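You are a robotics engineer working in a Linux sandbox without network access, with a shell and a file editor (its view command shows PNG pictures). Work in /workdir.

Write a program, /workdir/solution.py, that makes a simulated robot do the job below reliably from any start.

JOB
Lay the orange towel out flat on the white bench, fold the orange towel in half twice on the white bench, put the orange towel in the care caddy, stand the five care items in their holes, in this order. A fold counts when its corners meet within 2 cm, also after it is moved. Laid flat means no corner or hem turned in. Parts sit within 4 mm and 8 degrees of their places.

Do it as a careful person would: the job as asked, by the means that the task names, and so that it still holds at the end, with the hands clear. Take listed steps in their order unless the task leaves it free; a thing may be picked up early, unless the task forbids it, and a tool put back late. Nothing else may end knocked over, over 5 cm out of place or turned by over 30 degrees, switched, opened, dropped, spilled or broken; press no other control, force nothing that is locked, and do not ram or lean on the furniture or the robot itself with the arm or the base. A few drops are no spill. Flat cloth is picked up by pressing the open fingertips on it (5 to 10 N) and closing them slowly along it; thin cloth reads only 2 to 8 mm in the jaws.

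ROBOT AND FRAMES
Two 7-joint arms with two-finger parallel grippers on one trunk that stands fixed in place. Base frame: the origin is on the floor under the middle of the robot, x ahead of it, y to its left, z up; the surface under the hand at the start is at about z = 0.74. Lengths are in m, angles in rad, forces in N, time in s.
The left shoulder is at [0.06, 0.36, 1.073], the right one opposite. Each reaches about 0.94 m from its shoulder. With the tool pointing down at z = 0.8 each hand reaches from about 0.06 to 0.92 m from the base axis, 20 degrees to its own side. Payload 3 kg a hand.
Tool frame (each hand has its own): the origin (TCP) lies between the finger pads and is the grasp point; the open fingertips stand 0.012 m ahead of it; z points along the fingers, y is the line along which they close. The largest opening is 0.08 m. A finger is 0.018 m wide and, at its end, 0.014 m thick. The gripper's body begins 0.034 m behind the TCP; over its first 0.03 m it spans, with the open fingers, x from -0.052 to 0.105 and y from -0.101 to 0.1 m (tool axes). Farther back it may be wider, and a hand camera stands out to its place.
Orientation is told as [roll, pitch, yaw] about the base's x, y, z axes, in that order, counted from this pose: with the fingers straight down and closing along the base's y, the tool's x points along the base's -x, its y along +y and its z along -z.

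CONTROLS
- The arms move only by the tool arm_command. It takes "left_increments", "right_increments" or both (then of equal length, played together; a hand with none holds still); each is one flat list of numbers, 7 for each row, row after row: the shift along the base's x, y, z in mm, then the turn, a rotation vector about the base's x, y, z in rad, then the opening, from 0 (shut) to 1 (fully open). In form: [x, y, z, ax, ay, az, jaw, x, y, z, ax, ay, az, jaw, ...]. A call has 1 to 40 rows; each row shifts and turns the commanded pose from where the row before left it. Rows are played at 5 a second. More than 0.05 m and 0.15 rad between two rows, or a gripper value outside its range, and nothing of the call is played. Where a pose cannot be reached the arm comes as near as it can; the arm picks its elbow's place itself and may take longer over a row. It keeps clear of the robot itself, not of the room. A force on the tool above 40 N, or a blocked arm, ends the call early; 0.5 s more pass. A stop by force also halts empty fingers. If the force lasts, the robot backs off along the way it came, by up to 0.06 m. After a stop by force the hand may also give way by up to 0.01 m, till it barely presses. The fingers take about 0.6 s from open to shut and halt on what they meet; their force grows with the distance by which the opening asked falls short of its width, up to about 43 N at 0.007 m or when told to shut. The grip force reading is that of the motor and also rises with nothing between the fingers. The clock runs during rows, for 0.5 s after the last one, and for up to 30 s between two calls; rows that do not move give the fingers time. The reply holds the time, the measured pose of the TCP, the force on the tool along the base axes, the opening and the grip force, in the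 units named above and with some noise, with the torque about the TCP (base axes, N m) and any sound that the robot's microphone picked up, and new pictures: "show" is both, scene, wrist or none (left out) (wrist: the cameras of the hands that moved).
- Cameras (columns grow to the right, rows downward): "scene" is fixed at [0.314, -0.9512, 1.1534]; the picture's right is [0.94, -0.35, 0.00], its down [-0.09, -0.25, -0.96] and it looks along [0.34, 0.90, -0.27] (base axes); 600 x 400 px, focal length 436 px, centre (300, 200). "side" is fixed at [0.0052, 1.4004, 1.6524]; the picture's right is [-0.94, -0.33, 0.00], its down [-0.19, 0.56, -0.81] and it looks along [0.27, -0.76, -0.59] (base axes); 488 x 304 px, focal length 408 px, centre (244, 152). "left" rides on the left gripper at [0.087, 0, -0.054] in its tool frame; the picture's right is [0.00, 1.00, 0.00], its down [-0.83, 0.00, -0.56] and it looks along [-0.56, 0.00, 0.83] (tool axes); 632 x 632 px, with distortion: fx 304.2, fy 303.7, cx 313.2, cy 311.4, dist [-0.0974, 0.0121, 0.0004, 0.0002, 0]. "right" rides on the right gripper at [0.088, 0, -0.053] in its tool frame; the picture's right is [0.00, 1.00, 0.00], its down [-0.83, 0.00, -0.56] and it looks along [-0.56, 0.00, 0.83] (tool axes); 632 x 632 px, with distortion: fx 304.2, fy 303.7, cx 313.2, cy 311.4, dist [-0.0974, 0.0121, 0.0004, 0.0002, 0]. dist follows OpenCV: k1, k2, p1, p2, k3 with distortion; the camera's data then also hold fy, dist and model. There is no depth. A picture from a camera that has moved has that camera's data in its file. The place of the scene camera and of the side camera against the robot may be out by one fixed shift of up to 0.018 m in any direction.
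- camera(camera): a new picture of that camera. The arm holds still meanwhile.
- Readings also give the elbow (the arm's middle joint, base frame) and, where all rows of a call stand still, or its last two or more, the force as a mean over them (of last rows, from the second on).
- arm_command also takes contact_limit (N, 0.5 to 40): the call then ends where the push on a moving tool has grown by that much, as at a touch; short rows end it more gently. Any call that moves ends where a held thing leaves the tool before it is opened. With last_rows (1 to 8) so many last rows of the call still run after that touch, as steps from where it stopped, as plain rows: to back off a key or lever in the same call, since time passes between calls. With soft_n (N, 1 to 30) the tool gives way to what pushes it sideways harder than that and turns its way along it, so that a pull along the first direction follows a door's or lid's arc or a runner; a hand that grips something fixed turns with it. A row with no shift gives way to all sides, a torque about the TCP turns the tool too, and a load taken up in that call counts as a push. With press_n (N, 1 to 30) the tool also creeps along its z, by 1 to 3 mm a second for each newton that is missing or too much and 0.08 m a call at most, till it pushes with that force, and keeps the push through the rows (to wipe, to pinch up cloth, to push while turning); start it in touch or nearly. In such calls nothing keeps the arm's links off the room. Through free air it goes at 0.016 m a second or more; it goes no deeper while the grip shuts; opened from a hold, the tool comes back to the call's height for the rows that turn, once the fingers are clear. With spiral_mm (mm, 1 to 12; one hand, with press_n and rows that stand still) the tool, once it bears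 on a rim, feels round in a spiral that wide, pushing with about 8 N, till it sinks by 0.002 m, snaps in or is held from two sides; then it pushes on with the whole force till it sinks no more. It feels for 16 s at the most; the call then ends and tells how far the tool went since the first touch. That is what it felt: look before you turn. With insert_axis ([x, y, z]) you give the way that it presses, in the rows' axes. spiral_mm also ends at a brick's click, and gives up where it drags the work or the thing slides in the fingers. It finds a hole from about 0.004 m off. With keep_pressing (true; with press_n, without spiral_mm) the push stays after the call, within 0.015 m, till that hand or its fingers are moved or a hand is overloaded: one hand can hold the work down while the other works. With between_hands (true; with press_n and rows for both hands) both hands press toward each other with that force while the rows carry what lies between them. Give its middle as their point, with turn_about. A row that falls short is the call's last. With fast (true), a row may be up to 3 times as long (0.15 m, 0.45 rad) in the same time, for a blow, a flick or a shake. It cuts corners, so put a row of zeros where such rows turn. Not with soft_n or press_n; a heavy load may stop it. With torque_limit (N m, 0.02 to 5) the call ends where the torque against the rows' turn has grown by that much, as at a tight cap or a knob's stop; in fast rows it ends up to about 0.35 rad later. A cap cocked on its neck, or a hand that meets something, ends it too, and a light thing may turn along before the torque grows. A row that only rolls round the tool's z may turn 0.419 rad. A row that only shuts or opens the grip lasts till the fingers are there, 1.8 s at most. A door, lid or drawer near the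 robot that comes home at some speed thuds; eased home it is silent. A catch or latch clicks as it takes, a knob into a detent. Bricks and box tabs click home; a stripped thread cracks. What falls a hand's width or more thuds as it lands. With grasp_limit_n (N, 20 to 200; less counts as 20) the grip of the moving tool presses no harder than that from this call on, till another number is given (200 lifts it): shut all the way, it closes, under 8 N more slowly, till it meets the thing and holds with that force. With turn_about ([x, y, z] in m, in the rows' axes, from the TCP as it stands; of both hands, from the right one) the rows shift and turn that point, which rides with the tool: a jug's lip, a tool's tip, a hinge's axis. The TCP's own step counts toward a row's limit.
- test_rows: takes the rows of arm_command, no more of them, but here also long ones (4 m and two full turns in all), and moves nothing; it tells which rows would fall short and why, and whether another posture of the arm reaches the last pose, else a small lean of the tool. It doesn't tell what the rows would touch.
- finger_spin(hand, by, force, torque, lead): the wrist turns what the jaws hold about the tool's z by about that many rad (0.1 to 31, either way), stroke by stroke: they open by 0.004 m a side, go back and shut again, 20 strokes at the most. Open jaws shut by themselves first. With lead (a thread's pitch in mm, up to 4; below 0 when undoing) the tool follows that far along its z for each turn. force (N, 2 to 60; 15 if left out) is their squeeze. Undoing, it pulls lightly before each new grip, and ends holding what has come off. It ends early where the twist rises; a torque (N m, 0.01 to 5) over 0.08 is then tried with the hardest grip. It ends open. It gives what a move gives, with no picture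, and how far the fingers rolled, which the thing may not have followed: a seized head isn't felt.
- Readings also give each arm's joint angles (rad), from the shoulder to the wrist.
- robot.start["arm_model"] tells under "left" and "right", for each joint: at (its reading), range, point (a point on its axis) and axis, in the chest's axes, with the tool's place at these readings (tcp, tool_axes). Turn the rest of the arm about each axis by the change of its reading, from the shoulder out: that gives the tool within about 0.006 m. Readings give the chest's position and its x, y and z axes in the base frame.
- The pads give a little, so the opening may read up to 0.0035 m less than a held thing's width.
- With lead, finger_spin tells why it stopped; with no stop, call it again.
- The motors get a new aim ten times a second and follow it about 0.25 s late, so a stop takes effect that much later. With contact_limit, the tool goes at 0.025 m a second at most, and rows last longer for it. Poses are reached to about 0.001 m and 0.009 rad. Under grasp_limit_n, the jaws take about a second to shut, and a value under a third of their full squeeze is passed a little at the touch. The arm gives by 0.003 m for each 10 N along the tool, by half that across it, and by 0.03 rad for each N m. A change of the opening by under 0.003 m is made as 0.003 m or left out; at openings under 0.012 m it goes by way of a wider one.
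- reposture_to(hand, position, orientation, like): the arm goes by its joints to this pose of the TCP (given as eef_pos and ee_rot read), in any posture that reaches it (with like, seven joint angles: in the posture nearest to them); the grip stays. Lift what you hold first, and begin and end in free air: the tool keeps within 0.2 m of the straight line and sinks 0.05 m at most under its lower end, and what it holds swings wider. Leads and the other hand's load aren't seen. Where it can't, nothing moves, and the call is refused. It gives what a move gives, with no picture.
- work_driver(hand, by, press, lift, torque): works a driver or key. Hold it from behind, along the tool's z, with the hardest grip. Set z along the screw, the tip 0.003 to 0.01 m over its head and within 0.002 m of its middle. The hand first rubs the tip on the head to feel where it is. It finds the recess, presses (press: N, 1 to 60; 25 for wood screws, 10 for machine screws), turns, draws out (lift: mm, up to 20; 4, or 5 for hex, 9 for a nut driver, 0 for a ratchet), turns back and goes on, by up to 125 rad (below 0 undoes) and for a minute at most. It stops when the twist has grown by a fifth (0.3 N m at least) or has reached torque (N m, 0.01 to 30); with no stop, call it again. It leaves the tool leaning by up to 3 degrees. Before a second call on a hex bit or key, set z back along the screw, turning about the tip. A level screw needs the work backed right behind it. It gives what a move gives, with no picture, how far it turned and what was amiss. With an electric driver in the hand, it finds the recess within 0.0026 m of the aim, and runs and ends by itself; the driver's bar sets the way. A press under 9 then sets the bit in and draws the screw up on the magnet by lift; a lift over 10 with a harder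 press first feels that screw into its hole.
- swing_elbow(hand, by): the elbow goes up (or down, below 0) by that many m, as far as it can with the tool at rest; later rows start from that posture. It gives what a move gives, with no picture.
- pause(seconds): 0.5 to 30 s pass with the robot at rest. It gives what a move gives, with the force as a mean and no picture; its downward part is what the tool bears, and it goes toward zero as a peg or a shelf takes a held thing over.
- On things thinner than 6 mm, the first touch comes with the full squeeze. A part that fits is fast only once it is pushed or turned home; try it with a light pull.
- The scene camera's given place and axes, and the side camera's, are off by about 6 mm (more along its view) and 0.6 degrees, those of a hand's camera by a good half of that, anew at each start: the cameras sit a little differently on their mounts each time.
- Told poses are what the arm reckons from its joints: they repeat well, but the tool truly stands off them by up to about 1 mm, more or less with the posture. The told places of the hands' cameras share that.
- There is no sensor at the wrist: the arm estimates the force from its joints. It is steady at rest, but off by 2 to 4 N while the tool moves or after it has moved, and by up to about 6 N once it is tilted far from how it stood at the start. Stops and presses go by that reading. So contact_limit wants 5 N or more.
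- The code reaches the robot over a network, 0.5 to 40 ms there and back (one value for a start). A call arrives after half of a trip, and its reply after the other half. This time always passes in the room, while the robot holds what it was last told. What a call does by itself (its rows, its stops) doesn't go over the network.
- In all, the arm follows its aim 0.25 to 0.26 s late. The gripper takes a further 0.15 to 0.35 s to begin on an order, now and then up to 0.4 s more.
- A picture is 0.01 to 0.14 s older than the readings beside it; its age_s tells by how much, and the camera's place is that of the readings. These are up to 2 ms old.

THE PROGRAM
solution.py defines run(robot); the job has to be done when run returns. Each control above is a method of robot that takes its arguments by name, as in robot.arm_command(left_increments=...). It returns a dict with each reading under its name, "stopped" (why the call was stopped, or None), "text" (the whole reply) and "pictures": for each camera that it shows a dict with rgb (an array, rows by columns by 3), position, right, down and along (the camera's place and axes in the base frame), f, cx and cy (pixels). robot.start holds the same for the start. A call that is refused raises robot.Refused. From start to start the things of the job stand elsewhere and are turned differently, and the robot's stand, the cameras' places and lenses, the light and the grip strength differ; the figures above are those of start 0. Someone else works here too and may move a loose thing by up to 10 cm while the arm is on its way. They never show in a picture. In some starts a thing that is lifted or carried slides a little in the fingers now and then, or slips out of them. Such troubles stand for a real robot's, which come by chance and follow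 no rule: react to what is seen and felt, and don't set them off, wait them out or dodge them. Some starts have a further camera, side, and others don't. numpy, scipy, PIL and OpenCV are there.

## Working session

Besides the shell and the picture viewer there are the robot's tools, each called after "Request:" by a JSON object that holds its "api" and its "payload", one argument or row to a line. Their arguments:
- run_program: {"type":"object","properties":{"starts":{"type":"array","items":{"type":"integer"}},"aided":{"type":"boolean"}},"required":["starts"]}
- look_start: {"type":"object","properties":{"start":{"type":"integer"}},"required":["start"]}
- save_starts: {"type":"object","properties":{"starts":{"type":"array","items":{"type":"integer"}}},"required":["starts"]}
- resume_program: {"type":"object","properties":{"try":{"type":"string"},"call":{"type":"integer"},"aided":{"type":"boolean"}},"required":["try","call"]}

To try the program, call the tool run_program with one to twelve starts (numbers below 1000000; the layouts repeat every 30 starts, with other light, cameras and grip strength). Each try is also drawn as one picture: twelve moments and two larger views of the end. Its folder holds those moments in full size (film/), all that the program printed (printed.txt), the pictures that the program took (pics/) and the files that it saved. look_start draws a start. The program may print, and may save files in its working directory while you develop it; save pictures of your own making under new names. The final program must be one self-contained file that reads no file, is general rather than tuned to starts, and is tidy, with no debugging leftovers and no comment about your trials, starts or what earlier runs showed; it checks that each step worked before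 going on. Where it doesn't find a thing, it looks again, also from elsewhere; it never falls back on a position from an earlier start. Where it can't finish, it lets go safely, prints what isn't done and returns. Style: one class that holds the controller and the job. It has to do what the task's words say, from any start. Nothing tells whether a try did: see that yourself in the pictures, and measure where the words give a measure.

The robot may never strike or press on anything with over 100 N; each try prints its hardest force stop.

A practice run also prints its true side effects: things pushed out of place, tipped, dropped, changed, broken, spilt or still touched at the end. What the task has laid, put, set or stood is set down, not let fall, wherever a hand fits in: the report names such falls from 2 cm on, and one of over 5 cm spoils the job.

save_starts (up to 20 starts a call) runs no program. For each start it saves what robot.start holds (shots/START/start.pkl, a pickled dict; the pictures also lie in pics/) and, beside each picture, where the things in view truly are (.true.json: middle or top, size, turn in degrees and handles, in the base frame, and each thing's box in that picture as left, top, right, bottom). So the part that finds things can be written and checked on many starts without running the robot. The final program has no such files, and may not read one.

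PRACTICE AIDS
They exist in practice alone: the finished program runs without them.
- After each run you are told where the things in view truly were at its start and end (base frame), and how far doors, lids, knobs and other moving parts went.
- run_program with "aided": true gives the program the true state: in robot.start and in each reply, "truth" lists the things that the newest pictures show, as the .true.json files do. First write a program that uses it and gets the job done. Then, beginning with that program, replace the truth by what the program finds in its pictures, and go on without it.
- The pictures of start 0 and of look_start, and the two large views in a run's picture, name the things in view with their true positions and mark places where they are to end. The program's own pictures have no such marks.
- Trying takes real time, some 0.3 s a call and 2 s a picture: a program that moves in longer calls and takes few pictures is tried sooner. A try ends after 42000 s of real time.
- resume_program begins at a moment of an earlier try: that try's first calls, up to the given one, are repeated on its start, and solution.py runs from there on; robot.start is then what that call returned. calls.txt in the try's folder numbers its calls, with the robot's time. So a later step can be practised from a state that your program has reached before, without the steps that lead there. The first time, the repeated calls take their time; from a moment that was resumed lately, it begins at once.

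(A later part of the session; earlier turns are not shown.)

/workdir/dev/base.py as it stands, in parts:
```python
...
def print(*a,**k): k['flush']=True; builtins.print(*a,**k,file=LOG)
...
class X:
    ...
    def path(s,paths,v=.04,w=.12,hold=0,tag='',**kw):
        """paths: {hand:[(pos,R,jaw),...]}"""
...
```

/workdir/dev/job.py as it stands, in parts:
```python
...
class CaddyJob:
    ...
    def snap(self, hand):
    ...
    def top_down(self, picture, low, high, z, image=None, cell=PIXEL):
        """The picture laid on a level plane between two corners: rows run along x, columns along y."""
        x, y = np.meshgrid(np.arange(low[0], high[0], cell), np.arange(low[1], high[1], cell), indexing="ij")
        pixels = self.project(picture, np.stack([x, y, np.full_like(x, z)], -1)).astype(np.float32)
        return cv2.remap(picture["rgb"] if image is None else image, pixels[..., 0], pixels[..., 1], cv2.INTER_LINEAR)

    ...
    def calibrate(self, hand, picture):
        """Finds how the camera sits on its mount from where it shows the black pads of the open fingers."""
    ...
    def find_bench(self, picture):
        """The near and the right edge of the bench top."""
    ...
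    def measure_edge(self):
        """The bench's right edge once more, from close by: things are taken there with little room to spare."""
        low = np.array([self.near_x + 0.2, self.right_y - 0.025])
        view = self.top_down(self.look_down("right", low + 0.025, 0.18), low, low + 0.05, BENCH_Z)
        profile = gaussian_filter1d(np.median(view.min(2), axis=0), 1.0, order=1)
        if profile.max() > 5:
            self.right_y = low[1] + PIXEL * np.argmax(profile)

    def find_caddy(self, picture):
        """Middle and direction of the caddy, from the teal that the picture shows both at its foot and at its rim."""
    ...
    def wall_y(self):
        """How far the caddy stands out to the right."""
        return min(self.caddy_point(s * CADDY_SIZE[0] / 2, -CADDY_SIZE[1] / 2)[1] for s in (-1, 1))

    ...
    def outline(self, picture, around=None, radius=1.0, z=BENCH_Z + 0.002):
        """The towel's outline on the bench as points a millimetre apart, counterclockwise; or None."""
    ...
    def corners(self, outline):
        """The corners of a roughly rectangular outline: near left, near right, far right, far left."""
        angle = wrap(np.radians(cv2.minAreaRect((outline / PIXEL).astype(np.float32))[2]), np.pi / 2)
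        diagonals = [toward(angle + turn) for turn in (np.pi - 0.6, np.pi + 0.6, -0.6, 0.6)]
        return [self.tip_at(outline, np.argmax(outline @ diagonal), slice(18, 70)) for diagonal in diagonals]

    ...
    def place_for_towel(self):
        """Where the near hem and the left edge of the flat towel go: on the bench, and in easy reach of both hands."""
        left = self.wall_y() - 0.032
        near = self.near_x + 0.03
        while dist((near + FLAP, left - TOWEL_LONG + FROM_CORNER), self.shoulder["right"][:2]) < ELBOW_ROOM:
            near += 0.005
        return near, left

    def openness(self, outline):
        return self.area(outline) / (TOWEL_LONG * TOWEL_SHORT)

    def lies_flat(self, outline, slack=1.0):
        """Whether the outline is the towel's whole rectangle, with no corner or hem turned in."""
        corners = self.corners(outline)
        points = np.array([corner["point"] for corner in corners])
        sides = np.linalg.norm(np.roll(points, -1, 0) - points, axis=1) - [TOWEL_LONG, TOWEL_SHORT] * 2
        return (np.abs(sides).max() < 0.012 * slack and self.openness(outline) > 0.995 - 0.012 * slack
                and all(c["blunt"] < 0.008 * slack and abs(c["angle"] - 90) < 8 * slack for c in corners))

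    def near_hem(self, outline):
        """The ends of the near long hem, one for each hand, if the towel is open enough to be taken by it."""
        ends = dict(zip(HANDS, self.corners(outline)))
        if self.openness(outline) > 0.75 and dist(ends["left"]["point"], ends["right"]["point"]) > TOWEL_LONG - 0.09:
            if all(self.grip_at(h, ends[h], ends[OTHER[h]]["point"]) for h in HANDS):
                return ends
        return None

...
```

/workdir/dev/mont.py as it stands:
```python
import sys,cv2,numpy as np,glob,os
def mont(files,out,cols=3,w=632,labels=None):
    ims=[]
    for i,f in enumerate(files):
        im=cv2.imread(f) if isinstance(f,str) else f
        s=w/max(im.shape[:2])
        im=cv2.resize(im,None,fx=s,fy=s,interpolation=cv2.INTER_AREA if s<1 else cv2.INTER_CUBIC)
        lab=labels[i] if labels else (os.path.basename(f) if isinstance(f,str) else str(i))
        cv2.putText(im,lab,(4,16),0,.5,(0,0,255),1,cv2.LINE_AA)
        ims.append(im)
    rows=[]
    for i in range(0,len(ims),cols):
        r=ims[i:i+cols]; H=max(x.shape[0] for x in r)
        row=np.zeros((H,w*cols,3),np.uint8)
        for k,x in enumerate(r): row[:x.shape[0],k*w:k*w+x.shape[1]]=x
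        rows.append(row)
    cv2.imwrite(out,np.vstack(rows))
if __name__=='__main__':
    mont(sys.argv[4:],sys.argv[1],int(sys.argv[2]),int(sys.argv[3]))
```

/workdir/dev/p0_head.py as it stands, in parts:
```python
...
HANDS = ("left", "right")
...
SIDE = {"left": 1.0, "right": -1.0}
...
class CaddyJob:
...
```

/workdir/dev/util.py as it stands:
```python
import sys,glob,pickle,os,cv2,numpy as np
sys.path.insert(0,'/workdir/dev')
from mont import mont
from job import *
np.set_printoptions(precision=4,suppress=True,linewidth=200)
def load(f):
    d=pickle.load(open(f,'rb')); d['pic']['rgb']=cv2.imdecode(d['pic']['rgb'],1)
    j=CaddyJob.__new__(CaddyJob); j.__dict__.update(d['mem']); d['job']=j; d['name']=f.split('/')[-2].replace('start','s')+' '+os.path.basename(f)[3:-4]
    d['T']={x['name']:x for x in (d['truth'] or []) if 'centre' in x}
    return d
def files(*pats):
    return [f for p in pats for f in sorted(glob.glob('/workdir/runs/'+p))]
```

Request:
{"api": "run_program", "payload": {
  "starts": [612,613,614,615,616,617,618,619,620,621,622,623]
}}

```text
start 612: the program ran to its end; ended at 1537 s after 715 calls; force stops 1, the hardest at 40 N; side effects: none; picture: runs/080_start612/film.png
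truly, at the start (base frame, m): orange towel middle [0.528, -0.317, 0.761], its own corners [[0.596, -0.402, 0.75], [0.532, -0.384, 0.741], [0.583, -0.241, 0.741], [0.498, -0.347, 0.741]], 18% lying open; white bench top [0.64, 0.029, 0.74], turned 90.0 degrees; care caddy top [0.415, 0.004, 0.744], turned 90.0 degrees; green solution bottle middle [0.492, 0.199, 0.794], turned -90.0 degrees; mini whitener bottle middle [0.306, 0.199, 0.788], turned -90.0 degrees; round dauber brush middle [0.552, 0.199, 0.79], turned -90.0 degrees; suede eraser middle [0.413, 0.202, 0.779], turned -177.0 degrees; cedar block middle [0.366, 0.199, 0.775], turned -90.0 degrees; stock board middle [0.43, 0.199, 0.744], turned -90.0 degrees; care caddy middle [0.445, 0.004, 0.758], turned -90.0 degrees; folded grey shorts middle [0.436, 0.429, 0.764], turned -89.0 degrees; folded black shorts middle [0.428, 0.426, 0.748], turned -91.0 degrees
truly, at the end (base frame, m): orange towel middle [0.43, 0.0, 0.748], its own corners [[0.529, 0.064, 0.756], [0.531, 0.061, 0.755], [0.527, 0.067, 0.747], [0.524, 0.063, 0.745]], 26% lying open; white bench top [0.64, 0.029, 0.74], turned 90.0 degrees; care caddy top [0.415, 0.004, 0.744], turned 90.0 degrees; green solution bottle middle [0.57, 0.092, 0.79], turned -113.0 degrees; mini whitener bottle middle [0.57, 0.043, 0.784], turned -112.0 degrees; round dauber brush middle [0.571, 0.003, 0.787], turned -114.0 degrees; suede eraser middle [0.571, -0.037, 0.775], turned 180.0 degrees; cedar block middle [0.57, -0.086, 0.771], turned 179.0 degrees; folded grey shorts middle [0.436, 0.429, 0.764], turned -89.0 degrees; folded black shorts middle [0.428, 0.426, 0.748], turned -91.0 degrees
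Done: the folded towel is in the caddy and the five care items stand in their holes.

start 613: the program ran to its end; ended at 1897 s after 907 calls; force stops 2, the hardest at 52 N; side effects: none; picture: runs/080_start613/film.png
truly, at the start (base frame, m): orange towel middle [0.525, -0.383, 0.76], its own corners [[0.595, -0.49, 0.743], [0.531, -0.452, 0.741], [0.456, -0.202, 0.741], [0.512, -0.395, 0.741]], 28% lying open; white bench top [0.64, -0.021, 0.74], turned 90.0 degrees; care caddy top [0.415, -0.046, 0.744], turned 90.0 degrees; green solution bottle middle [0.492, 0.149, 0.794], turned -90.0 degrees; mini whitener bottle middle [0.285, 0.151, 0.788], turned 26.0 degrees; round dauber brush middle [0.552, 0.149, 0.79], turned -90.0 degrees; suede eraser middle [0.428, 0.149, 0.779], turned -90.0 degrees; cedar block middle [0.366, 0.149, 0.775], turned -90.0 degrees; stock board middle [0.43, 0.149, 0.744], turned -90.0 degrees; care caddy middle [0.445, -0.046, 0.758], turned -90.0 degrees; folded grey shorts middle [0.436, 0.379, 0.764], turned -89.0 degrees; folded black shorts middle [0.428, 0.376, 0.748], turned -91.0 degrees
truly, at the end (base frame, m): orange towel middle [0.425, -0.043, 0.748], its own corners [[0.519, 0.024, 0.747], [0.513, 0.027, 0.745], [0.525, 0.022, 0.752], [0.523, 0.019, 0.747]], 26% lying open; white bench top [0.64, -0.021, 0.74], turned 90.0 degrees; care caddy top [0.415, -0.046, 0.744], turned 90.0 degrees; green solution bottle middle [0.571, 0.041, 0.79], turned -90.0 degrees; mini whitener bottle middle [0.569, -0.007, 0.784], turned 26.0 degrees; round dauber brush middle [0.571, -0.047, 0.787], turned -112.0 degrees; suede eraser middle [0.571, -0.087, 0.775], turned -90.0 degrees;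 cedar block middle [0.571, -0.136, 0.771], turned -180.0 degrees; folded grey shorts middle [0.436, 0.379, 0.764], turned -89.0 degrees; folded black shorts middle [0.428, 0.376, 0.748], turned -91.0 degrees
Done: the folded towel is in the caddy and the five care items stand in their holes.

start 614: the program ran to its end; ended at 787 s after 404 calls; force stops 0; side effects: none; picture: runs/080_start614/film.png
truly, at the start (base frame, m): orange towel middle [0.579, -0.236, 0.764], its own corners [[0.638, -0.328, 0.756], [0.583, -0.293, 0.741], [0.637, -0.18, 0.741], [0.552, -0.273, 0.768]], 17% lying open; white bench top [0.69, 0.129, 0.74], turned 90.0 degrees; care caddy top [0.465, 0.104, 0.744], turned 90.0 degrees; green solution bottle middle [0.542, 0.299, 0.794], turned -90.0 degrees; mini whitener bottle middle [0.356, 0.299, 0.788], turned -90.0 degrees; round dauber brush middle [0.602, 0.299, 0.79], turned -90.0 degrees; suede eraser middle [0.432, 0.308, 0.779], turned -179.0 degrees; cedar block middle [0.332, 0.256, 0.775], turned -2.0 degrees; stock board middle [0.48, 0.299, 0.744], turned -90.0 degrees; care caddy middle [0.495, 0.104, 0.758], turned -90.0 degrees; folded grey shorts middle [0.486, 0.529, 0.764], turned -89.0 degrees; folded black shorts middle [0.478, 0.526, 0.748], turned -91.0 degrees
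truly, at the end (base frame, m): orange towel middle [0.477, 0.105, 0.748], its own corners [[0.563, 0.179, 0.749], [0.567, 0.177, 0.752], [0.576, 0.171, 0.751], [0.574, 0.169, 0.753]], 26% lying open; white bench top [0.69, 0.129, 0.74], turned 90.0 degrees; care caddy top [0.465, 0.104, 0.744], turned 90.0 degrees; green solution bottle middle [0.619, 0.191, 0.79], turned -135.0 degrees; mini whitener bottle middle [0.621, 0.144, 0.784], turned -96.0 degrees; round dauber brush middle [0.621, 0.103, 0.786], turned -136.0 degrees; suede eraser middle [0.62, 0.064, 0.775], turned 179.0 degrees; cedar block middle [0.621, 0.016, 0.771], turned 0.0 degrees; folded grey shorts middle [0.486, 0.529, 0.764], turned -89.0 degrees; folded black shorts middle [0.478, 0.526, 0.748], turned -91.0 degrees
Done: the folded towel is in the caddy and the five care items stand in their holes.

start 615: the program ran to its end; ended at 770 s after 396 calls; force stops 0; side effects: none; picture: runs/080_start615/film.png
truly, at the start (base frame, m): orange towel middle [0.489, -0.197, 0.761], its own corners [[0.533, -0.306, 0.743], [0.489, -0.242, 0.741], [0.571, -0.13, 0.774], [0.429, -0.19, 0.741]], 24% lying open; white bench top [0.64, 0.179, 0.74], turned 90.0 degrees; care caddy top [0.415, 0.154, 0.744], turned 90.0 degrees; green solution bottle middle [0.492, 0.349, 0.794], turned -90.0 degrees; mini whitener bottle middle [0.306, 0.349, 0.788], turned -90.0 degrees; round dauber brush middle [0.552, 0.349, 0.79], turned -90.0 degrees; suede eraser middle [0.428, 0.349, 0.779], turned -90.0 degrees; cedar block middle [0.366, 0.349, 0.775], turned -90.0 degrees; stock board middle [0.43, 0.349, 0.744], turned -90.0 degrees; care caddy middle [0.445, 0.154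, 0.758], turned -90.0 degrees; folded grey shorts middle [0.436, 0.579, 0.764], turned -89.0 degrees; folded black shorts middle [0.428, 0.576, 0.748], turned -91.0 degrees
truly, at the end (base frame, m): orange towel middle [0.427, 0.158, 0.748], its own corners [[0.513, 0.232, 0.745], [0.521, 0.231, 0.745], [0.522, 0.229, 0.747], [0.519, 0.227, 0.749]], 26% lying open; white bench top [0.64, 0.179, 0.74], turned 90.0 degrees; care caddy top [0.415, 0.154, 0.744], turned 90.0 degrees; green solution bottle middle [0.569, 0.242, 0.79], turned -134.0 degrees; mini whitener bottle middle [0.57, 0.193, 0.784], turned -113.0 degrees; round dauber brush middle [0.571, 0.154, 0.787], turned -135.0 degrees; suede eraser middle [0.57, 0.115, 0.775], turned -90.0 degrees; cedar block middle [0.57, 0.065, 0.771], turned -179.0 degrees; folded grey shorts middle [0.436, 0.579, 0.764], turned -89.0 degrees; folded black shorts middle [0.428, 0.576, 0.748], turned -91.0 degrees
Done: the folded towel is in the caddy and the five care items stand in their holes.

start 616: the program ran to its end; ended at 779 s after 406 calls; force stops 1, the hardest at 52 N; side effects: none; picture: runs/080_start616/film.png
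truly, at the start (base frame, m): orange towel middle [0.563, -0.342, 0.762], its own corners [[0.613, -0.438, 0.741], [0.534, -0.395, 0.741], [0.616, -0.251, 0.774], [0.528, -0.396, 0.741]], 20% lying open; white bench top [0.69, -0.021, 0.74], turned 90.0 degrees; care caddy top [0.465, -0.046, 0.744], turned 90.0 degrees; green solution bottle middle [0.542, 0.149, 0.794], turned -90.0 degrees; mini whitener bottle middle [0.356, 0.149, 0.788], turned -90.0 degrees; round dauber brush middle [0.602, 0.149, 0.79], turned -90.0 degrees; suede eraser middle [0.478, 0.149, 0.779], turned -90.0 degrees; cedar block middle [0.416, 0.149, 0.775], turned -90.0 degrees; stock board middle [0.48, 0.149, 0.744], turned -90.0 degrees; care caddy middle [0.495, -0.046, 0.758], turned -90.0 degrees; folded grey shorts middle [0.486, 0.379, 0.764], turned -89.0 degrees; folded black shorts middle [0.478, 0.376, 0.748], turned -91.0 degrees
truly, at the end (base frame, m): orange towel middle [0.476, -0.044, 0.748], its own corners [[0.565, 0.03, 0.745], [0.569, 0.03, 0.75], [0.57, 0.026, 0.751], [0.569, 0.025, 0.752]], 26% lying open; white bench top [0.69, -0.021, 0.74], turned 90.0 degrees; care caddy top [0.465, -0.046, 0.744], turned 90.0 degrees; green solution bottle middle [0.62, 0.043, 0.79], turned -90.0 degrees; mini whitener bottle middle [0.619, -0.007, 0.784], turned -135.0 degrees; round dauber brush middle [0.619, -0.047, 0.787], turned -116.0 degrees; suede eraser middle [0.619, -0.087, 0.775], turned -90.0 degrees; cedar block middle [0.619, -0.135, 0.771], turned -180.0 degrees; folded grey shorts middle [0.486, 0.379, 0.764], turned -89.0 degrees; folded black shorts middle [0.478, 0.376, 0.748], turned -91.0 degrees
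Done: the folded towel is in the caddy and the five care items stand in their holes.

start 617: the program ran to its end; ended at 1546 s after 873 calls; force stops 0; side effects: none; picture: runs/080_start617/film.png
truly, at the start (base frame, m): orange towel middle [0.443, -0.274, 0.762], its own corners [[0.457, -0.382, 0.753], [0.419, -0.308, 0.741], [0.556, -0.217, 0.741], [0.382, -0.279, 0.751]], 17% lying open; white bench top [0.64, 0.079, 0.74], turned 90.0 degrees; care caddy top [0.415, 0.054, 0.744], turned 90.0 degrees; green solution bottle middle [0.492, 0.249, 0.794], turned -90.0 degrees; mini whitener bottle middle [0.306, 0.249, 0.788], turned -90.0 degrees; round dauber brush middle [0.552, 0.249, 0.79], turned -90.0 degrees; suede eraser middle [0.428, 0.249, 0.779], turned -90.0 degrees; cedar block middle [0.366, 0.249, 0.775], turned -90.0 degrees; stock board middle [0.43, 0.249, 0.744], turned -90.0 degrees; care caddy middle [0.445, 0.054, 0.758], turned -90.0 degrees; folded grey shorts middle [0.436, 0.479, 0.764], turned -89.0 degrees; blue work shorts middle [0.862, 0.433, 0.768], its own corners (two of the hem, then the upper outer ends) [[0.907, 0.386, 0.741], [0.894, 0.494, 0.741], [0.912, 0.484, 0.764], [0.949, 0.432, 0.743]], the middle of its top edge [0.869, 0.523, 0.776], 24% lying open; folded black shorts middle [0.428, 0.476, 0.748], turned -91.0 degrees
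truly, at the end (base frame, m): orange towel middle [0.428, 0.052, 0.748], its own corners [[0.526, 0.119, 0.746], [0.52, 0.118, 0.745], [0.525, 0.119, 0.752], [0.526, 0.118, 0.749]], 26% lying open; white bench top [0.64, 0.079, 0.74], turned 90.0 degrees; care caddy top [0.416, 0.054, 0.744], turned 90.0 degrees; green solution bottle middle [0.572, 0.143, 0.79], turned -135.0 degrees; mini whitener bottle middle [0.57, 0.094, 0.784], turned -112.0 degrees; round dauber brush middle [0.57, 0.053, 0.787], turned 75.0 degrees; suede eraser middle [0.572, 0.015, 0.775], turned -90.0 degrees; cedar block middle [0.571, -0.036, 0.771], turned -90.0 degrees; folded grey shorts middle [0.436, 0.479, 0.764], turned -89.0 degrees; folded black shorts middle [0.428, 0.476, 0.748], turned -91.0 degrees
Done: the folded towel is in the caddy and the five care items stand in their holes.

start 618: the program ran to its end; ended at 2684 s after 1233 calls; force stops 1, the hardest at 58 N; side effects: care whitener on the floor; picture: runs/080_start618/film.png
truly, at the start (base frame, m): orange towel middle [0.589, -0.186, 0.759], its own corners [[0.625, -0.29, 0.741], [0.578, -0.236, 0.741], [0.672, -0.149, 0.755], [0.528, -0.164, 0.741]], 23% lying open; white bench top [0.69, 0.179, 0.74], turned 90.0 degrees; care caddy top [0.465, 0.154, 0.744], turned 90.0 degrees; green solution bottle middle [0.542, 0.349, 0.794], turned -90.0 degrees; mini whitener bottle middle [0.356, 0.349, 0.788], turned -90.0 degrees; round dauber brush middle [0.602, 0.349, 0.79], turned -90.0 degrees; suede eraser middle [0.478, 0.349, 0.779], turned -90.0 degrees; cedar block middle [0.416, 0.349, 0.775], turned -90.0 degrees; stock board middle [0.48, 0.349, 0.744], turned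 -90.0 degrees; folded grey shorts middle [0.486, 0.579, 0.764], turned -89.0 degrees; folded black shorts middle [0.478, 0.576, 0.748], turned -91.0 degrees; care caddy middle [0.495, 0.154, 0.758], turned -90.0 degrees
truly, at the end (base frame, m): orange towel middle [0.474, 0.153, 0.748], its own corners [[0.57, 0.223, 0.753], [0.566, 0.222, 0.745], [0.567, 0.219, 0.76], [0.569, 0.215, 0.751]], 25% lying open; white bench top [0.69, 0.179, 0.74], turned 90.0 degrees; care caddy top [0.465, 0.154, 0.744], turned 90.0 degrees; green solution bottle middle [0.619, 0.243, 0.79], turned -134.0 degrees; mini whitener bottle middle [-0.248, 0.532, 0.013], turned 75.0 degrees; round dauber brush middle [0.619, 0.154, 0.787], turned -135.0 degrees; suede eraser middle [0.619, 0.115, 0.775], turned -90.0 degrees; cedar block middle [0.619, 0.066, 0.771], turned 180.0 degrees; folded grey shorts middle [0.486, 0.579, 0.764], turned -89.0 degrees; folded black shorts middle [0.478, 0.576, 0.748], turned -91.0 degrees
Not done: stand the care items in their holes (not in its hole: mini whitener bottle).

start 619: the program ran to its end; ended at 784 s after 460 calls; force stops 0; side effects: none; picture: runs/080_start619/film.png
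truly, at the start (base frame, m): orange towel middle [0.521, -0.162, 0.762], its own corners [[0.539, -0.276, 0.741], [0.483, -0.215, 0.741], [0.596, -0.107, 0.764], [0.45, -0.155, 0.741]], 22% lying open; white bench top [0.69, 0.179, 0.74], turned 90.0 degrees; care caddy top [0.465, 0.154, 0.744], turned 90.0 degrees; green solution bottle middle [0.542, 0.349, 0.794], turned -90.0 degrees; mini whitener bottle middle [0.356, 0.349, 0.788], turned -90.0 degrees; round dauber brush middle [0.602, 0.349, 0.79], turned -90.0 degrees; suede eraser middle [0.478, 0.349, 0.779], turned -90.0 degrees; cedar block middle [0.416, 0.349, 0.775], turned -90.0 degrees; stock board middle [0.48, 0.349, 0.744], turned -90.0 degrees; care caddy middle [0.495, 0.154, 0.758], turned -90.0 degrees; folded grey shorts middle [0.486, 0.579, 0.764], turned -89.0 degrees; folded black shorts middle [0.478, 0.576, 0.748], turned -91.0 degrees
truly, at the end (base frame, m): orange towel middle [0.475, 0.154, 0.747], its own corners [[0.567, 0.23, 0.745], [0.57, 0.228, 0.745], [0.576, 0.215, 0.75], [0.567, 0.215, 0.757]], 27% lying open; white bench top [0.69, 0.179, 0.74], turned 90.0 degrees; care caddy top [0.465, 0.154, 0.744], turned 90.0 degrees; green solution bottle middle [0.62, 0.243, 0.79], turned -135.0 degrees; mini whitener bottle middle [0.62, 0.194, 0.784], turned -97.0 degrees; round dauber brush middle [0.62, 0.153, 0.787], turned -140.0 degrees; suede eraser middle [0.62, 0.113, 0.775], turned -90.0 degrees; cedar block middle [0.62, 0.065, 0.771], turned 180.0 degrees; folded grey shorts middle [0.486, 0.579, 0.764], turned -89.0 degrees; folded black shorts middle [0.478, 0.576, 0.748], turned -91.0 degrees
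Done: the folded towel is in the caddy and the five care items stand in their holes.

start 620: the program ran to its end; ended at 3227 s after 1463 calls; force stops 2, the hardest at 58 N; side effects: orange towel on the floor; picture: runs/080_start620/film.png
truly, at the start (base frame, m): orange towel middle [0.641, -0.362, 0.764], its own corners [[0.681, -0.466, 0.746], [0.619, -0.394, 0.741], [0.705, -0.286, 0.763], [0.61, -0.406, 0.741]], 19% lying open; white bench top [0.74, 0.029, 0.74], turned 90.0 degrees; care caddy top [0.515, 0.004, 0.744], turned 90.0 degrees; green solution bottle middle [0.592, 0.199, 0.794], turned -90.0 degrees; mini whitener bottle middle [0.406, 0.199, 0.788], turned -90.0 degrees; round dauber brush middle [0.652, 0.199, 0.79], turned -90.0 degrees; suede eraser middle [0.528, 0.199, 0.779], turned -90.0 degrees; cedar block middle [0.466, 0.199, 0.775], turned -90.0 degrees; stock board middle [0.53, 0.199, 0.744], turned -90.0 degrees; care caddy middle [0.545, 0.004, 0.758], turned -90.0 degrees; folded grey shorts middle [0.536, 0.429, 0.764], turned -89.0 degrees; folded black shorts middle [0.528, 0.426, 0.748], turned -91.0 degrees
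truly, at the end (base frame, m): orange towel middle [0.418, -0.545, 0.019], its own corners [[0.415, -0.519, 0.001], [0.503, -0.551, 0.011], [0.294, -0.566, 0.016], [0.452, -0.477, 0.063]], 19% lying open; white bench top [0.74, 0.029, 0.74], turned 90.0 degrees; care caddy top [0.515, 0.004, 0.744], turned 90.0 degrees; green solution bottle middle [0.592, 0.199, 0.794], turned -90.0 degrees; mini whitener bottle middle [0.406, 0.199, 0.788], turned -90.0 degrees; round dauber brush middle [0.652, 0.199, 0.79], turned -90.0 degrees; suede eraser middle [0.528, 0.199, 0.779], turned -90.0 degrees; cedar block middle [0.466, 0.199, 0.775], turned -90.0 degrees; folded grey shorts middle [0.536, 0.429, 0.764], turned -89.0 degrees; folded black shorts middle [0.528, 0.426, 0.748], turned -91.0 degrees
Not done: lay the towel flat, fold it twice and put it in the caddy; stand the care items in their holes (the towel was not found).

start 621: the program ran to its end; ended at 704 s after 371 calls; force stops 0; side effects: none; picture: runs/080_start621/film.png
truly, at the start (base frame, m): orange towel middle [0.596, -0.22, 0.759], its own corners [[0.604, -0.323, 0.757], [0.562, -0.259, 0.741], [0.68, -0.15, 0.76], [0.52, -0.25, 0.756]], 23% lying open; white bench top [0.69, 0.129, 0.74], turned 90.0 degrees; care caddy top [0.465, 0.104, 0.744], turned 90.0 degrees; green solution bottle middle [0.542, 0.299, 0.794], turned -90.0 degrees; mini whitener bottle middle [0.356, 0.299, 0.788], turned -90.0 degrees; round dauber brush middle [0.602, 0.299, 0.79], turned -90.0 degrees; suede eraser middle [0.478, 0.299, 0.779], turned -90.0 degrees; cedar block middle [0.416, 0.299, 0.775], turned -90.0 degrees; stock board middle [0.48, 0.299, 0.744], turned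 -90.0 degrees; care caddy middle [0.495, 0.104, 0.758], turned -90.0 degrees; folded grey shorts middle [0.486, 0.529, 0.764], turned -89.0 degrees; folded black shorts middle [0.478, 0.526, 0.748], turned -91.0 degrees
truly, at the end (base frame, m): orange towel middle [0.477, 0.101, 0.748], its own corners [[0.566, 0.173, 0.745], [0.57, 0.171, 0.745], [0.577, 0.165, 0.749], [0.576, 0.165, 0.752]], 26% lying open; white bench top [0.69, 0.129, 0.74], turned 90.0 degrees; care caddy top [0.465, 0.104, 0.744], turned 90.0 degrees; green solution bottle middle [0.621, 0.191, 0.79], turned -135.0 degrees; mini whitener bottle middle [0.62, 0.143, 0.784], turned -113.0 degrees; round dauber brush middle [0.62, 0.103, 0.786], turned -135.0 degrees; suede eraser middle [0.62, 0.065, 0.775], turned -90.0 degrees; cedar block middle [0.62, 0.016, 0.771], turned 180.0 degrees; folded grey shorts middle [0.486, 0.529, 0.764], turned -89.0 degrees; folded black shorts middle [0.478, 0.526, 0.748], turned -91.0 degrees
Done: the folded towel is in the caddy and the five care items stand in their holes.

start 622: the program ran to its end; ended at 782 s after 408 calls; force stops 0; side effects: none; picture: runs/080_start622/film.png
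truly, at the start (base frame, m): orange towel middle [0.566, -0.249, 0.761], its own corners [[0.637, -0.334, 0.748], [0.563, -0.308, 0.741], [0.583, -0.108, 0.741], [0.554, -0.281, 0.741]], 19% lying open; white bench top [0.69, 0.129, 0.74], turned 90.0 degrees; care caddy top [0.465, 0.104, 0.744], turned 90.0 degrees; green solution bottle middle [0.542, 0.299, 0.794], turned -90.0 degrees; mini whitener bottle middle [0.356, 0.299, 0.788], turned -90.0 degrees; round dauber brush middle [0.602, 0.299, 0.79], turned -90.0 degrees; suede eraser middle [0.478, 0.299, 0.779], turned -90.0 degrees; cedar block middle [0.416, 0.299, 0.775], turned -90.0 degrees; stock board middle [0.48, 0.299, 0.744], turned -90.0 degrees; care caddy middle [0.495, 0.104, 0.758], turned -90.0 degrees; folded grey shorts middle [0.486, 0.529, 0.764], turned -89.0 degrees; folded black shorts middle [0.478, 0.526, 0.748], turned -91.0 degrees
truly, at the end (base frame, m): orange towel middle [0.47, 0.101, 0.748], its own corners [[0.556, 0.173, 0.746], [0.562, 0.171, 0.75], [0.57, 0.169, 0.751], [0.569, 0.168, 0.754]], 26% lying open; white bench top [0.69, 0.129, 0.74], turned 90.0 degrees; care caddy top [0.464, 0.104, 0.744], turned 90.0 degrees; green solution bottle middle [0.618, 0.192, 0.79], turned -134.0 degrees; mini whitener bottle middle [0.619, 0.144, 0.784], turned -135.0 degrees; round dauber brush middle [0.62, 0.103, 0.787], turned -135.0 degrees; suede eraser middle [0.618, 0.065, 0.775], turned -89.0 degrees; cedar block middle [0.619, 0.014, 0.771], turned -180.0 degrees; folded grey shorts middle [0.486, 0.529, 0.764], turned -89.0 degrees; folded black shorts middle [0.478, 0.526, 0.748], turned -91.0 degrees
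Done: the folded towel is in the caddy and the five care items stand in their holes.

start 623: the program ran to its end; ended at 809 s after 409 calls; force stops 0; side effects: none; picture: runs/080_start623/film.png
truly, at the start (base frame, m): orange towel middle [0.526, -0.205, 0.76], its own corners [[0.529, -0.319, 0.755], [0.493, -0.255, 0.741], [0.629, -0.158, 0.741], [0.497, -0.185, 0.742]], 20% lying open; white bench top [0.69, 0.129, 0.74], turned 90.0 degrees; care caddy top [0.465, 0.104, 0.744], turned 90.0 degrees; green solution bottle middle [0.542, 0.299, 0.794], turned -90.0 degrees; mini whitener bottle middle [0.34, 0.31, 0.788], turned 91.0 degrees; round dauber brush middle [0.602, 0.299, 0.79], turned -90.0 degrees; suede eraser middle [0.478, 0.299, 0.779], turned -90.0 degrees; cedar block middle [0.395, 0.302, 0.775], turned -62.0 degrees; stock board middle [0.48, 0.299, 0.744], turned -90.0 degrees; care caddy middle [0.495, 0.104, 0.758], turned -90.0 degrees; folded grey shorts middle [0.486, 0.529, 0.764], turned -89.0 degrees; folded black shorts middle [0.478, 0.526, 0.748], turned -91.0 degrees
truly, at the end (base frame, m): orange towel middle [0.475, 0.103, 0.748], its own corners [[0.573, 0.169, 0.746], [0.566, 0.171, 0.745], [0.574, 0.169, 0.749], [0.575, 0.167, 0.748]], 25% lying open; white bench top [0.69, 0.129, 0.74], turned 90.0 degrees; care caddy top [0.465, 0.104, 0.744], turned 90.0 degrees; green solution bottle middle [0.621, 0.192, 0.79], turned -136.0 degrees; mini whitener bottle middle [0.62, 0.144, 0.784], turned 45.0 degrees; round dauber brush middle [0.62, 0.103, 0.786], turned -135.0 degrees; suede eraser middle [0.62, 0.064, 0.775], turned -90.0 degrees; cedar block middle [0.62, 0.014, 0.771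], turned -180.0 degrees; folded grey shorts middle [0.486, 0.529, 0.764], turned -89.0 degrees; folded black shorts middle [0.478, 0.526, 0.748], turned -91.0 degrees
Done: the folded towel is in the caddy and the five care items stand in their holes.
```

View /workdir/runs/080_start620/film.png

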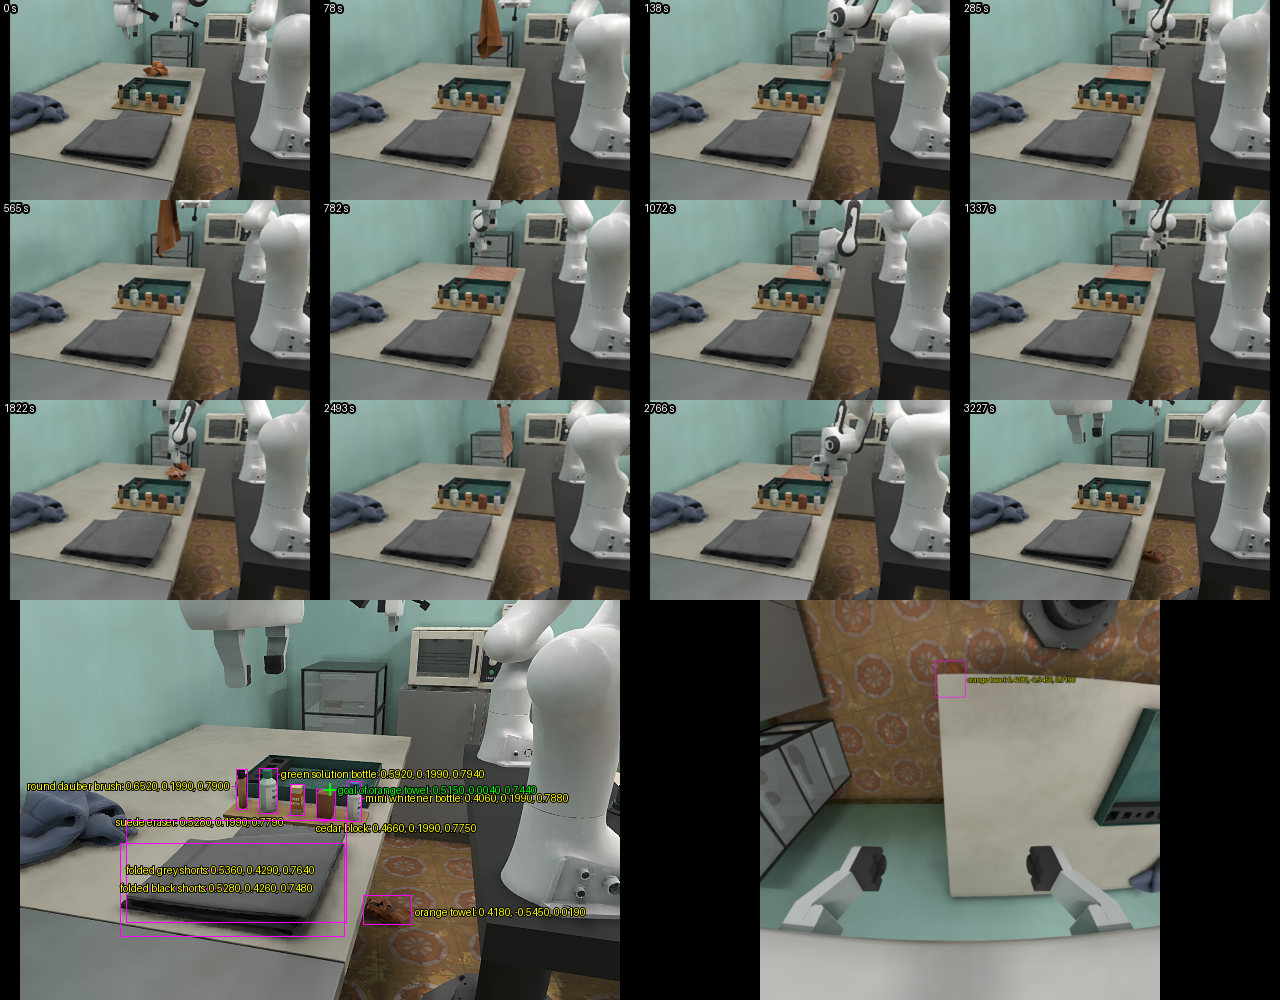

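```bash
cd /workdir/runs; ls 080_start620; ls 080_start620/pics | wc -l; ls 080_start620/pics | tail -12; ls 080_start618/pics | wc -l; cat 080_start620/pics/$(ls 080_start620/pics | grep json | tail -1) | head -c 700; tail -30 080_start620/calls.txt | tr '\n' ';'
```

```text
calls.txt
film
film.png
pics
printed.txt
solution.py
456
974_left.json
974_left.png
976_left.json
976_left.png
985_right.json
985_right.png
987_right.json
987_right.png
997_right.json
997_right.png
999_right.json
999_right.png
454
{"position": [0.58, -0.3802, 0.9552], "right": [-0.0021, 1.0, 0.0019], "down": [0.9556, 0.0015, 0.2949], "along": [0.2949, 0.0024, -0.9556], "f": 304.2, "cx": 313.2, "cy": 311.4, "fy": 303.7, "dist": [-0.0974, 0.0121, 0.0004, 0.0002, 0], "model": "radial", "age_s": 0.131}1434 3166.6 s arm_command;1435 3166.6 s camera;1436 3170.7 s arm_command;1437 3174.6 s arm_command;1438 3174.6 s camera;1439 3174.6 s camera;1440 3176.3 s arm_command;1441 3178.4 s arm_command;1442 3179.8 s arm_command;1443 3181.5 s arm_command;1444 3187.2 s arm_command;1445 3188.3 s arm_command;1446 3189.4 s arm_command;1447 3191.1 s arm_command;1448 3198.2 s arm_command;1449 3200.4 s arm_command;1450 3206.7 s arm_command;1451 3208.4 s arm_command;1452 3209.5 s arm_command;1453 3212.8 s arm_command;1454 3216.5 s arm_command;1455 3216.5 s camera;1456 3218.0 s arm_command;1457 3218.0 s camera;1458 3219.8 s arm_command;1459 3221.7 s reposture_to;1460 3221.7 s camera;1461 3224.2 s arm_command;1462 3225.0 s reposture_to;1463 3227.1 s arm_command;
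```

```bash
cd /workdir/dev; cat > fin.py <<'EOF'
from util import *
import json
def pics(run):
    d='/workdir/runs/%s/pics/'%run
    return sorted([(int(os.path.basename(f).split('_')[0]),os.path.basename(f).split('_')[1][:-4],f) for f in glob.glob(d+'*.png') if os.path.basename(f).split('_')[1][:-4] in HANDS])
def pic(j,e):
    p=json.load(open(e[2][:-3]+'json')); p['rgb']=cv2.imread(e[2])[:,:,::-1].copy()
    j.call=lambda *a,**k:{'pictures':{e[1]:p}}
    return j.snap(e[1])
def job_of(run):
    P=[e for e in pics(run) if e[0]>0]; j=CaddyJob.__new__(CaddyJob); j.mount={h:np.zeros(3) for h in HANDS}; j.shoulder={h:np.array([.06,.36*SIDE[h],1.073]) for h in HANDS}
    R=[e for e in P if e[1]=='right']; Lf=[e for e in P if e[1]=='left']
    j.find_bench(pic(j,R[0])); j.calibrate('right',pic(j,R[1])); j.look_down=lambda *a:pic(j,R[2]); j.measure_edge(); j.calibrate('left',pic(j,Lf[0])); j.find_caddy(pic(j,Lf[1]))
    return j,P
EOF
cat > t50.py <<'EOF'
from fin import *
j,P=job_of(sys.argv[1]); print(j.near_x,j.right_y,j.caddy,j.wall_y(),j.place_for_towel()); ims=[];L=[]
for e in P[5:]:
    q=json.load(open(e[2][:-3]+'json'))
    if e[1]!='right' or q['position'][2]<1.2 or q['along'][2]>-0.9: continue
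    p=pic(j,e); o=j.outline(p)
    low=np.array([j.near_x-0.05,j.wall_y()-0.5]); v=j.top_down(p,low,low+0.55,0.742)[::-1,::-1,::-1].copy(); s=''
    if o is not None:
        c=j.corners(o); Q=np.array([x['point'] for x in c]); sides=np.linalg.norm(np.roll(Q,-1,0)-Q,axis=1)-[0.392,0.288]*2
        s='%d%d%d'%(j.lies_flat(o,2.5),j.lies_flat(o),bool(j.near_hem(o)))
        if j.openness(o)>0.9: print(e[0],'op %.3f'%j.openness(o),(1000*sides).round().astype(int).tolist(),[round(1000*x['blunt']) for x in c],[round(x['angle']) for x in c],s)
    ims.append(v); L.append('%d %s'%(e[0],s))
k=int(os.environ.get('K',0)); print(len(ims)); mont(ims[k:k+48],'/workdir/v/a.png',8,230,L[k:k+48])
EOF
python3 t50.py 080_start620
```

```text
0.334 -0.557 {'middle': array([0.5435, 0.005 ]), 'along': array([1., 0.])} -0.11299999999999999 (np.float64(0.399), np.float64(-0.145))
130 op 0.912 [-24, -24, -7, 1] [8, 3, 1, 5] [115, 89, 88, 61] 001
154 op 1.001 [-1, -12, -9, -11] [1, 10, 2, 13] [91, 93, 87, 93] 101
190 op 1.007 [3, 3, -5, 5] [1, 5, 2, 4] [92, 90, 91, 87] 111
372 op 0.995 [-30, -10, -8, 3] [8, 0, 3, 1] [119, 93, 106, 83] 001
395 op 0.997 [4, -17, -17, 2] [1, 7, 0, 8] [91, 105, 90, 87] 101
423 op 1.008 [-2, -15, -4, 5] [1, 8, 2, 3] [91, 102, 93, 88] 101
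446 op 1.003 [0, -30, -2, 3] [6, 1, 0, 2] [88, 95, 120, 90] 001
467 op 1.004 [2, -19, 3, -6] [6, 3, 1, 1] [91, 89, 116, 89] 001
490 op 1.004 [-4, -17, 2, -9] [8, 4, 2, 1] [91, 91, 112, 90] 001
511 op 1.001 [-4, -25, 2, -11] [7, 2, 2, 1] [95, 94, 113, 90] 001
532 op 0.992 [3, -23, -5, -11] [0, 5, 4, 9] [92, 106, 84, 94] 101
566 op 0.998 [-10, -5, 3, 4] [0, 7, 4, 6] [92, 103, 86, 88] 101
588 op 1.002 [1, -11, -9, -5] [7, 3, 3, 1] [89, 89, 108, 90] 101
622 op 1.017 [5, -9, -3, 6] [6, 3, 7, 2] [90, 91, 100, 89] 101
644 op 1.011 [-6, -7, 1, -2] [7, 2, 6, 2] [89, 95, 103, 89] 101
678 op 1.015 [1, 4, -1, 2] [4, 1, 2, 2] [91, 92, 95, 90] 111
1035 op 0.974 [-21, -2, -20, -6] [15, 5, 2, 5] [102, 86, 93, 93] 101
1068 op 0.998 [-2, 0, -10, -5] [9, 6, 3, 2] [92, 86, 95, 91] 101
1090 op 0.998 [0, -5, -7, -10] [1, 1, 2, 11] [89, 93, 87, 93] 101
1121 op 1.015 [0, 2, -21, 5] [1, 2, 2, 13] [91, 93, 88, 93] 101
1143 op 1.014 [-3, 4, -1, -9] [0, 2, 1, 12] [86, 91, 91, 95] 101
1176 op 1.013 [0, 5, -20, 5] [1, 4, 1, 12] [87, 88, 91, 97] 101
1198 op 0.942 [-10, -29, -13, -14] [9, 1, 8, 3] [87, 98, 89, 91] 001
1219 op 1.001 [1, 4, -7, -13] [0, 6, 0, 11] [90, 90, 93, 90] 101
1253 op 1.010 [-1, 4, -21, 4] [0, 5, 0, 13] [92, 90, 93, 94] 101
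1273 op 1.021 [-3, 5, -19, 5] [0, 5, 0, 12] [92, 91, 93, 99] 101
1309 op 1.018 [-3, 6, -22, 4] [0, 4, 1, 13] [90, 90, 94, 99] 101
1331 op 0.992 [4, -15, -8, -13] [11, 2, 6, 3] [97, 91, 91, 91] 101
1363 op 0.998 [2, -11, -6, 5] [6, 0, 4, 1] [91, 90, 91, 94] 111
1511 op 0.960 [-5, -25, -40, -2] [2, 5, 9, 14] [92, 95, 89, 91] 001
58
```

View /workdir/v/a.png

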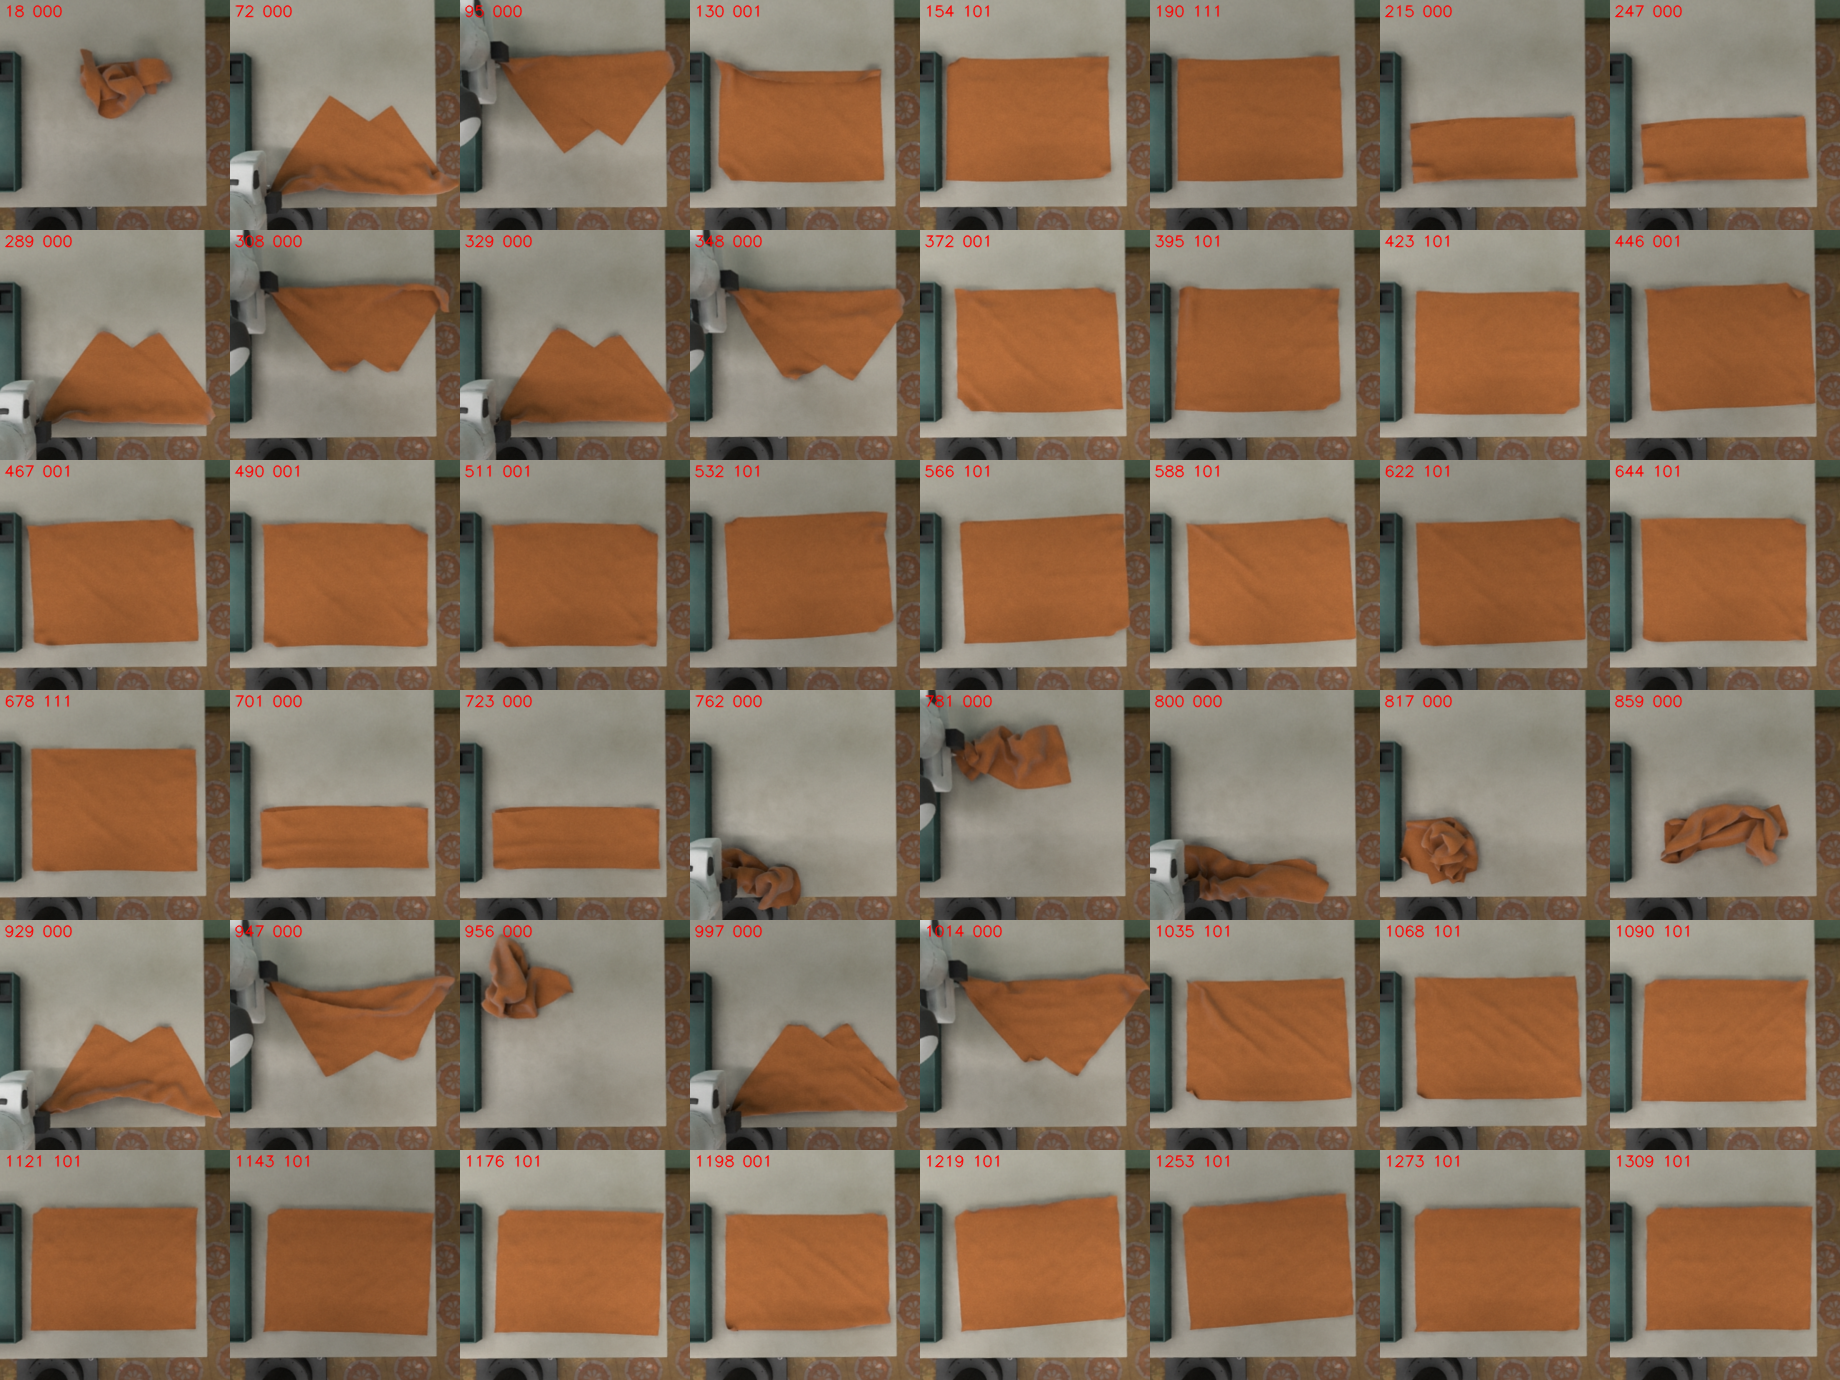

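```bash
cd /workdir/dev; cat > t51.py <<'EOF'
from fin import *
# t51.py RUN a-b c-d ... : raw pictures by number
j,P=job_of(sys.argv[1]); ims=[];L=[]
for r in sys.argv[2:]:
    a,b=map(int,r.split('-'))
    for e in P:
        if a<=e[0]<=b: ims.append(cv2.imread(e[2])); L.append('%d %s'%e[:2])
n=int(os.environ.get('N',6)); print(len(ims)); mont(ims,'/workdir/v/a.png',n,1800//n,L)
EOF
python3 t51.py 080_start620 216-246 702-722 1380-1600
```

```text
31
```

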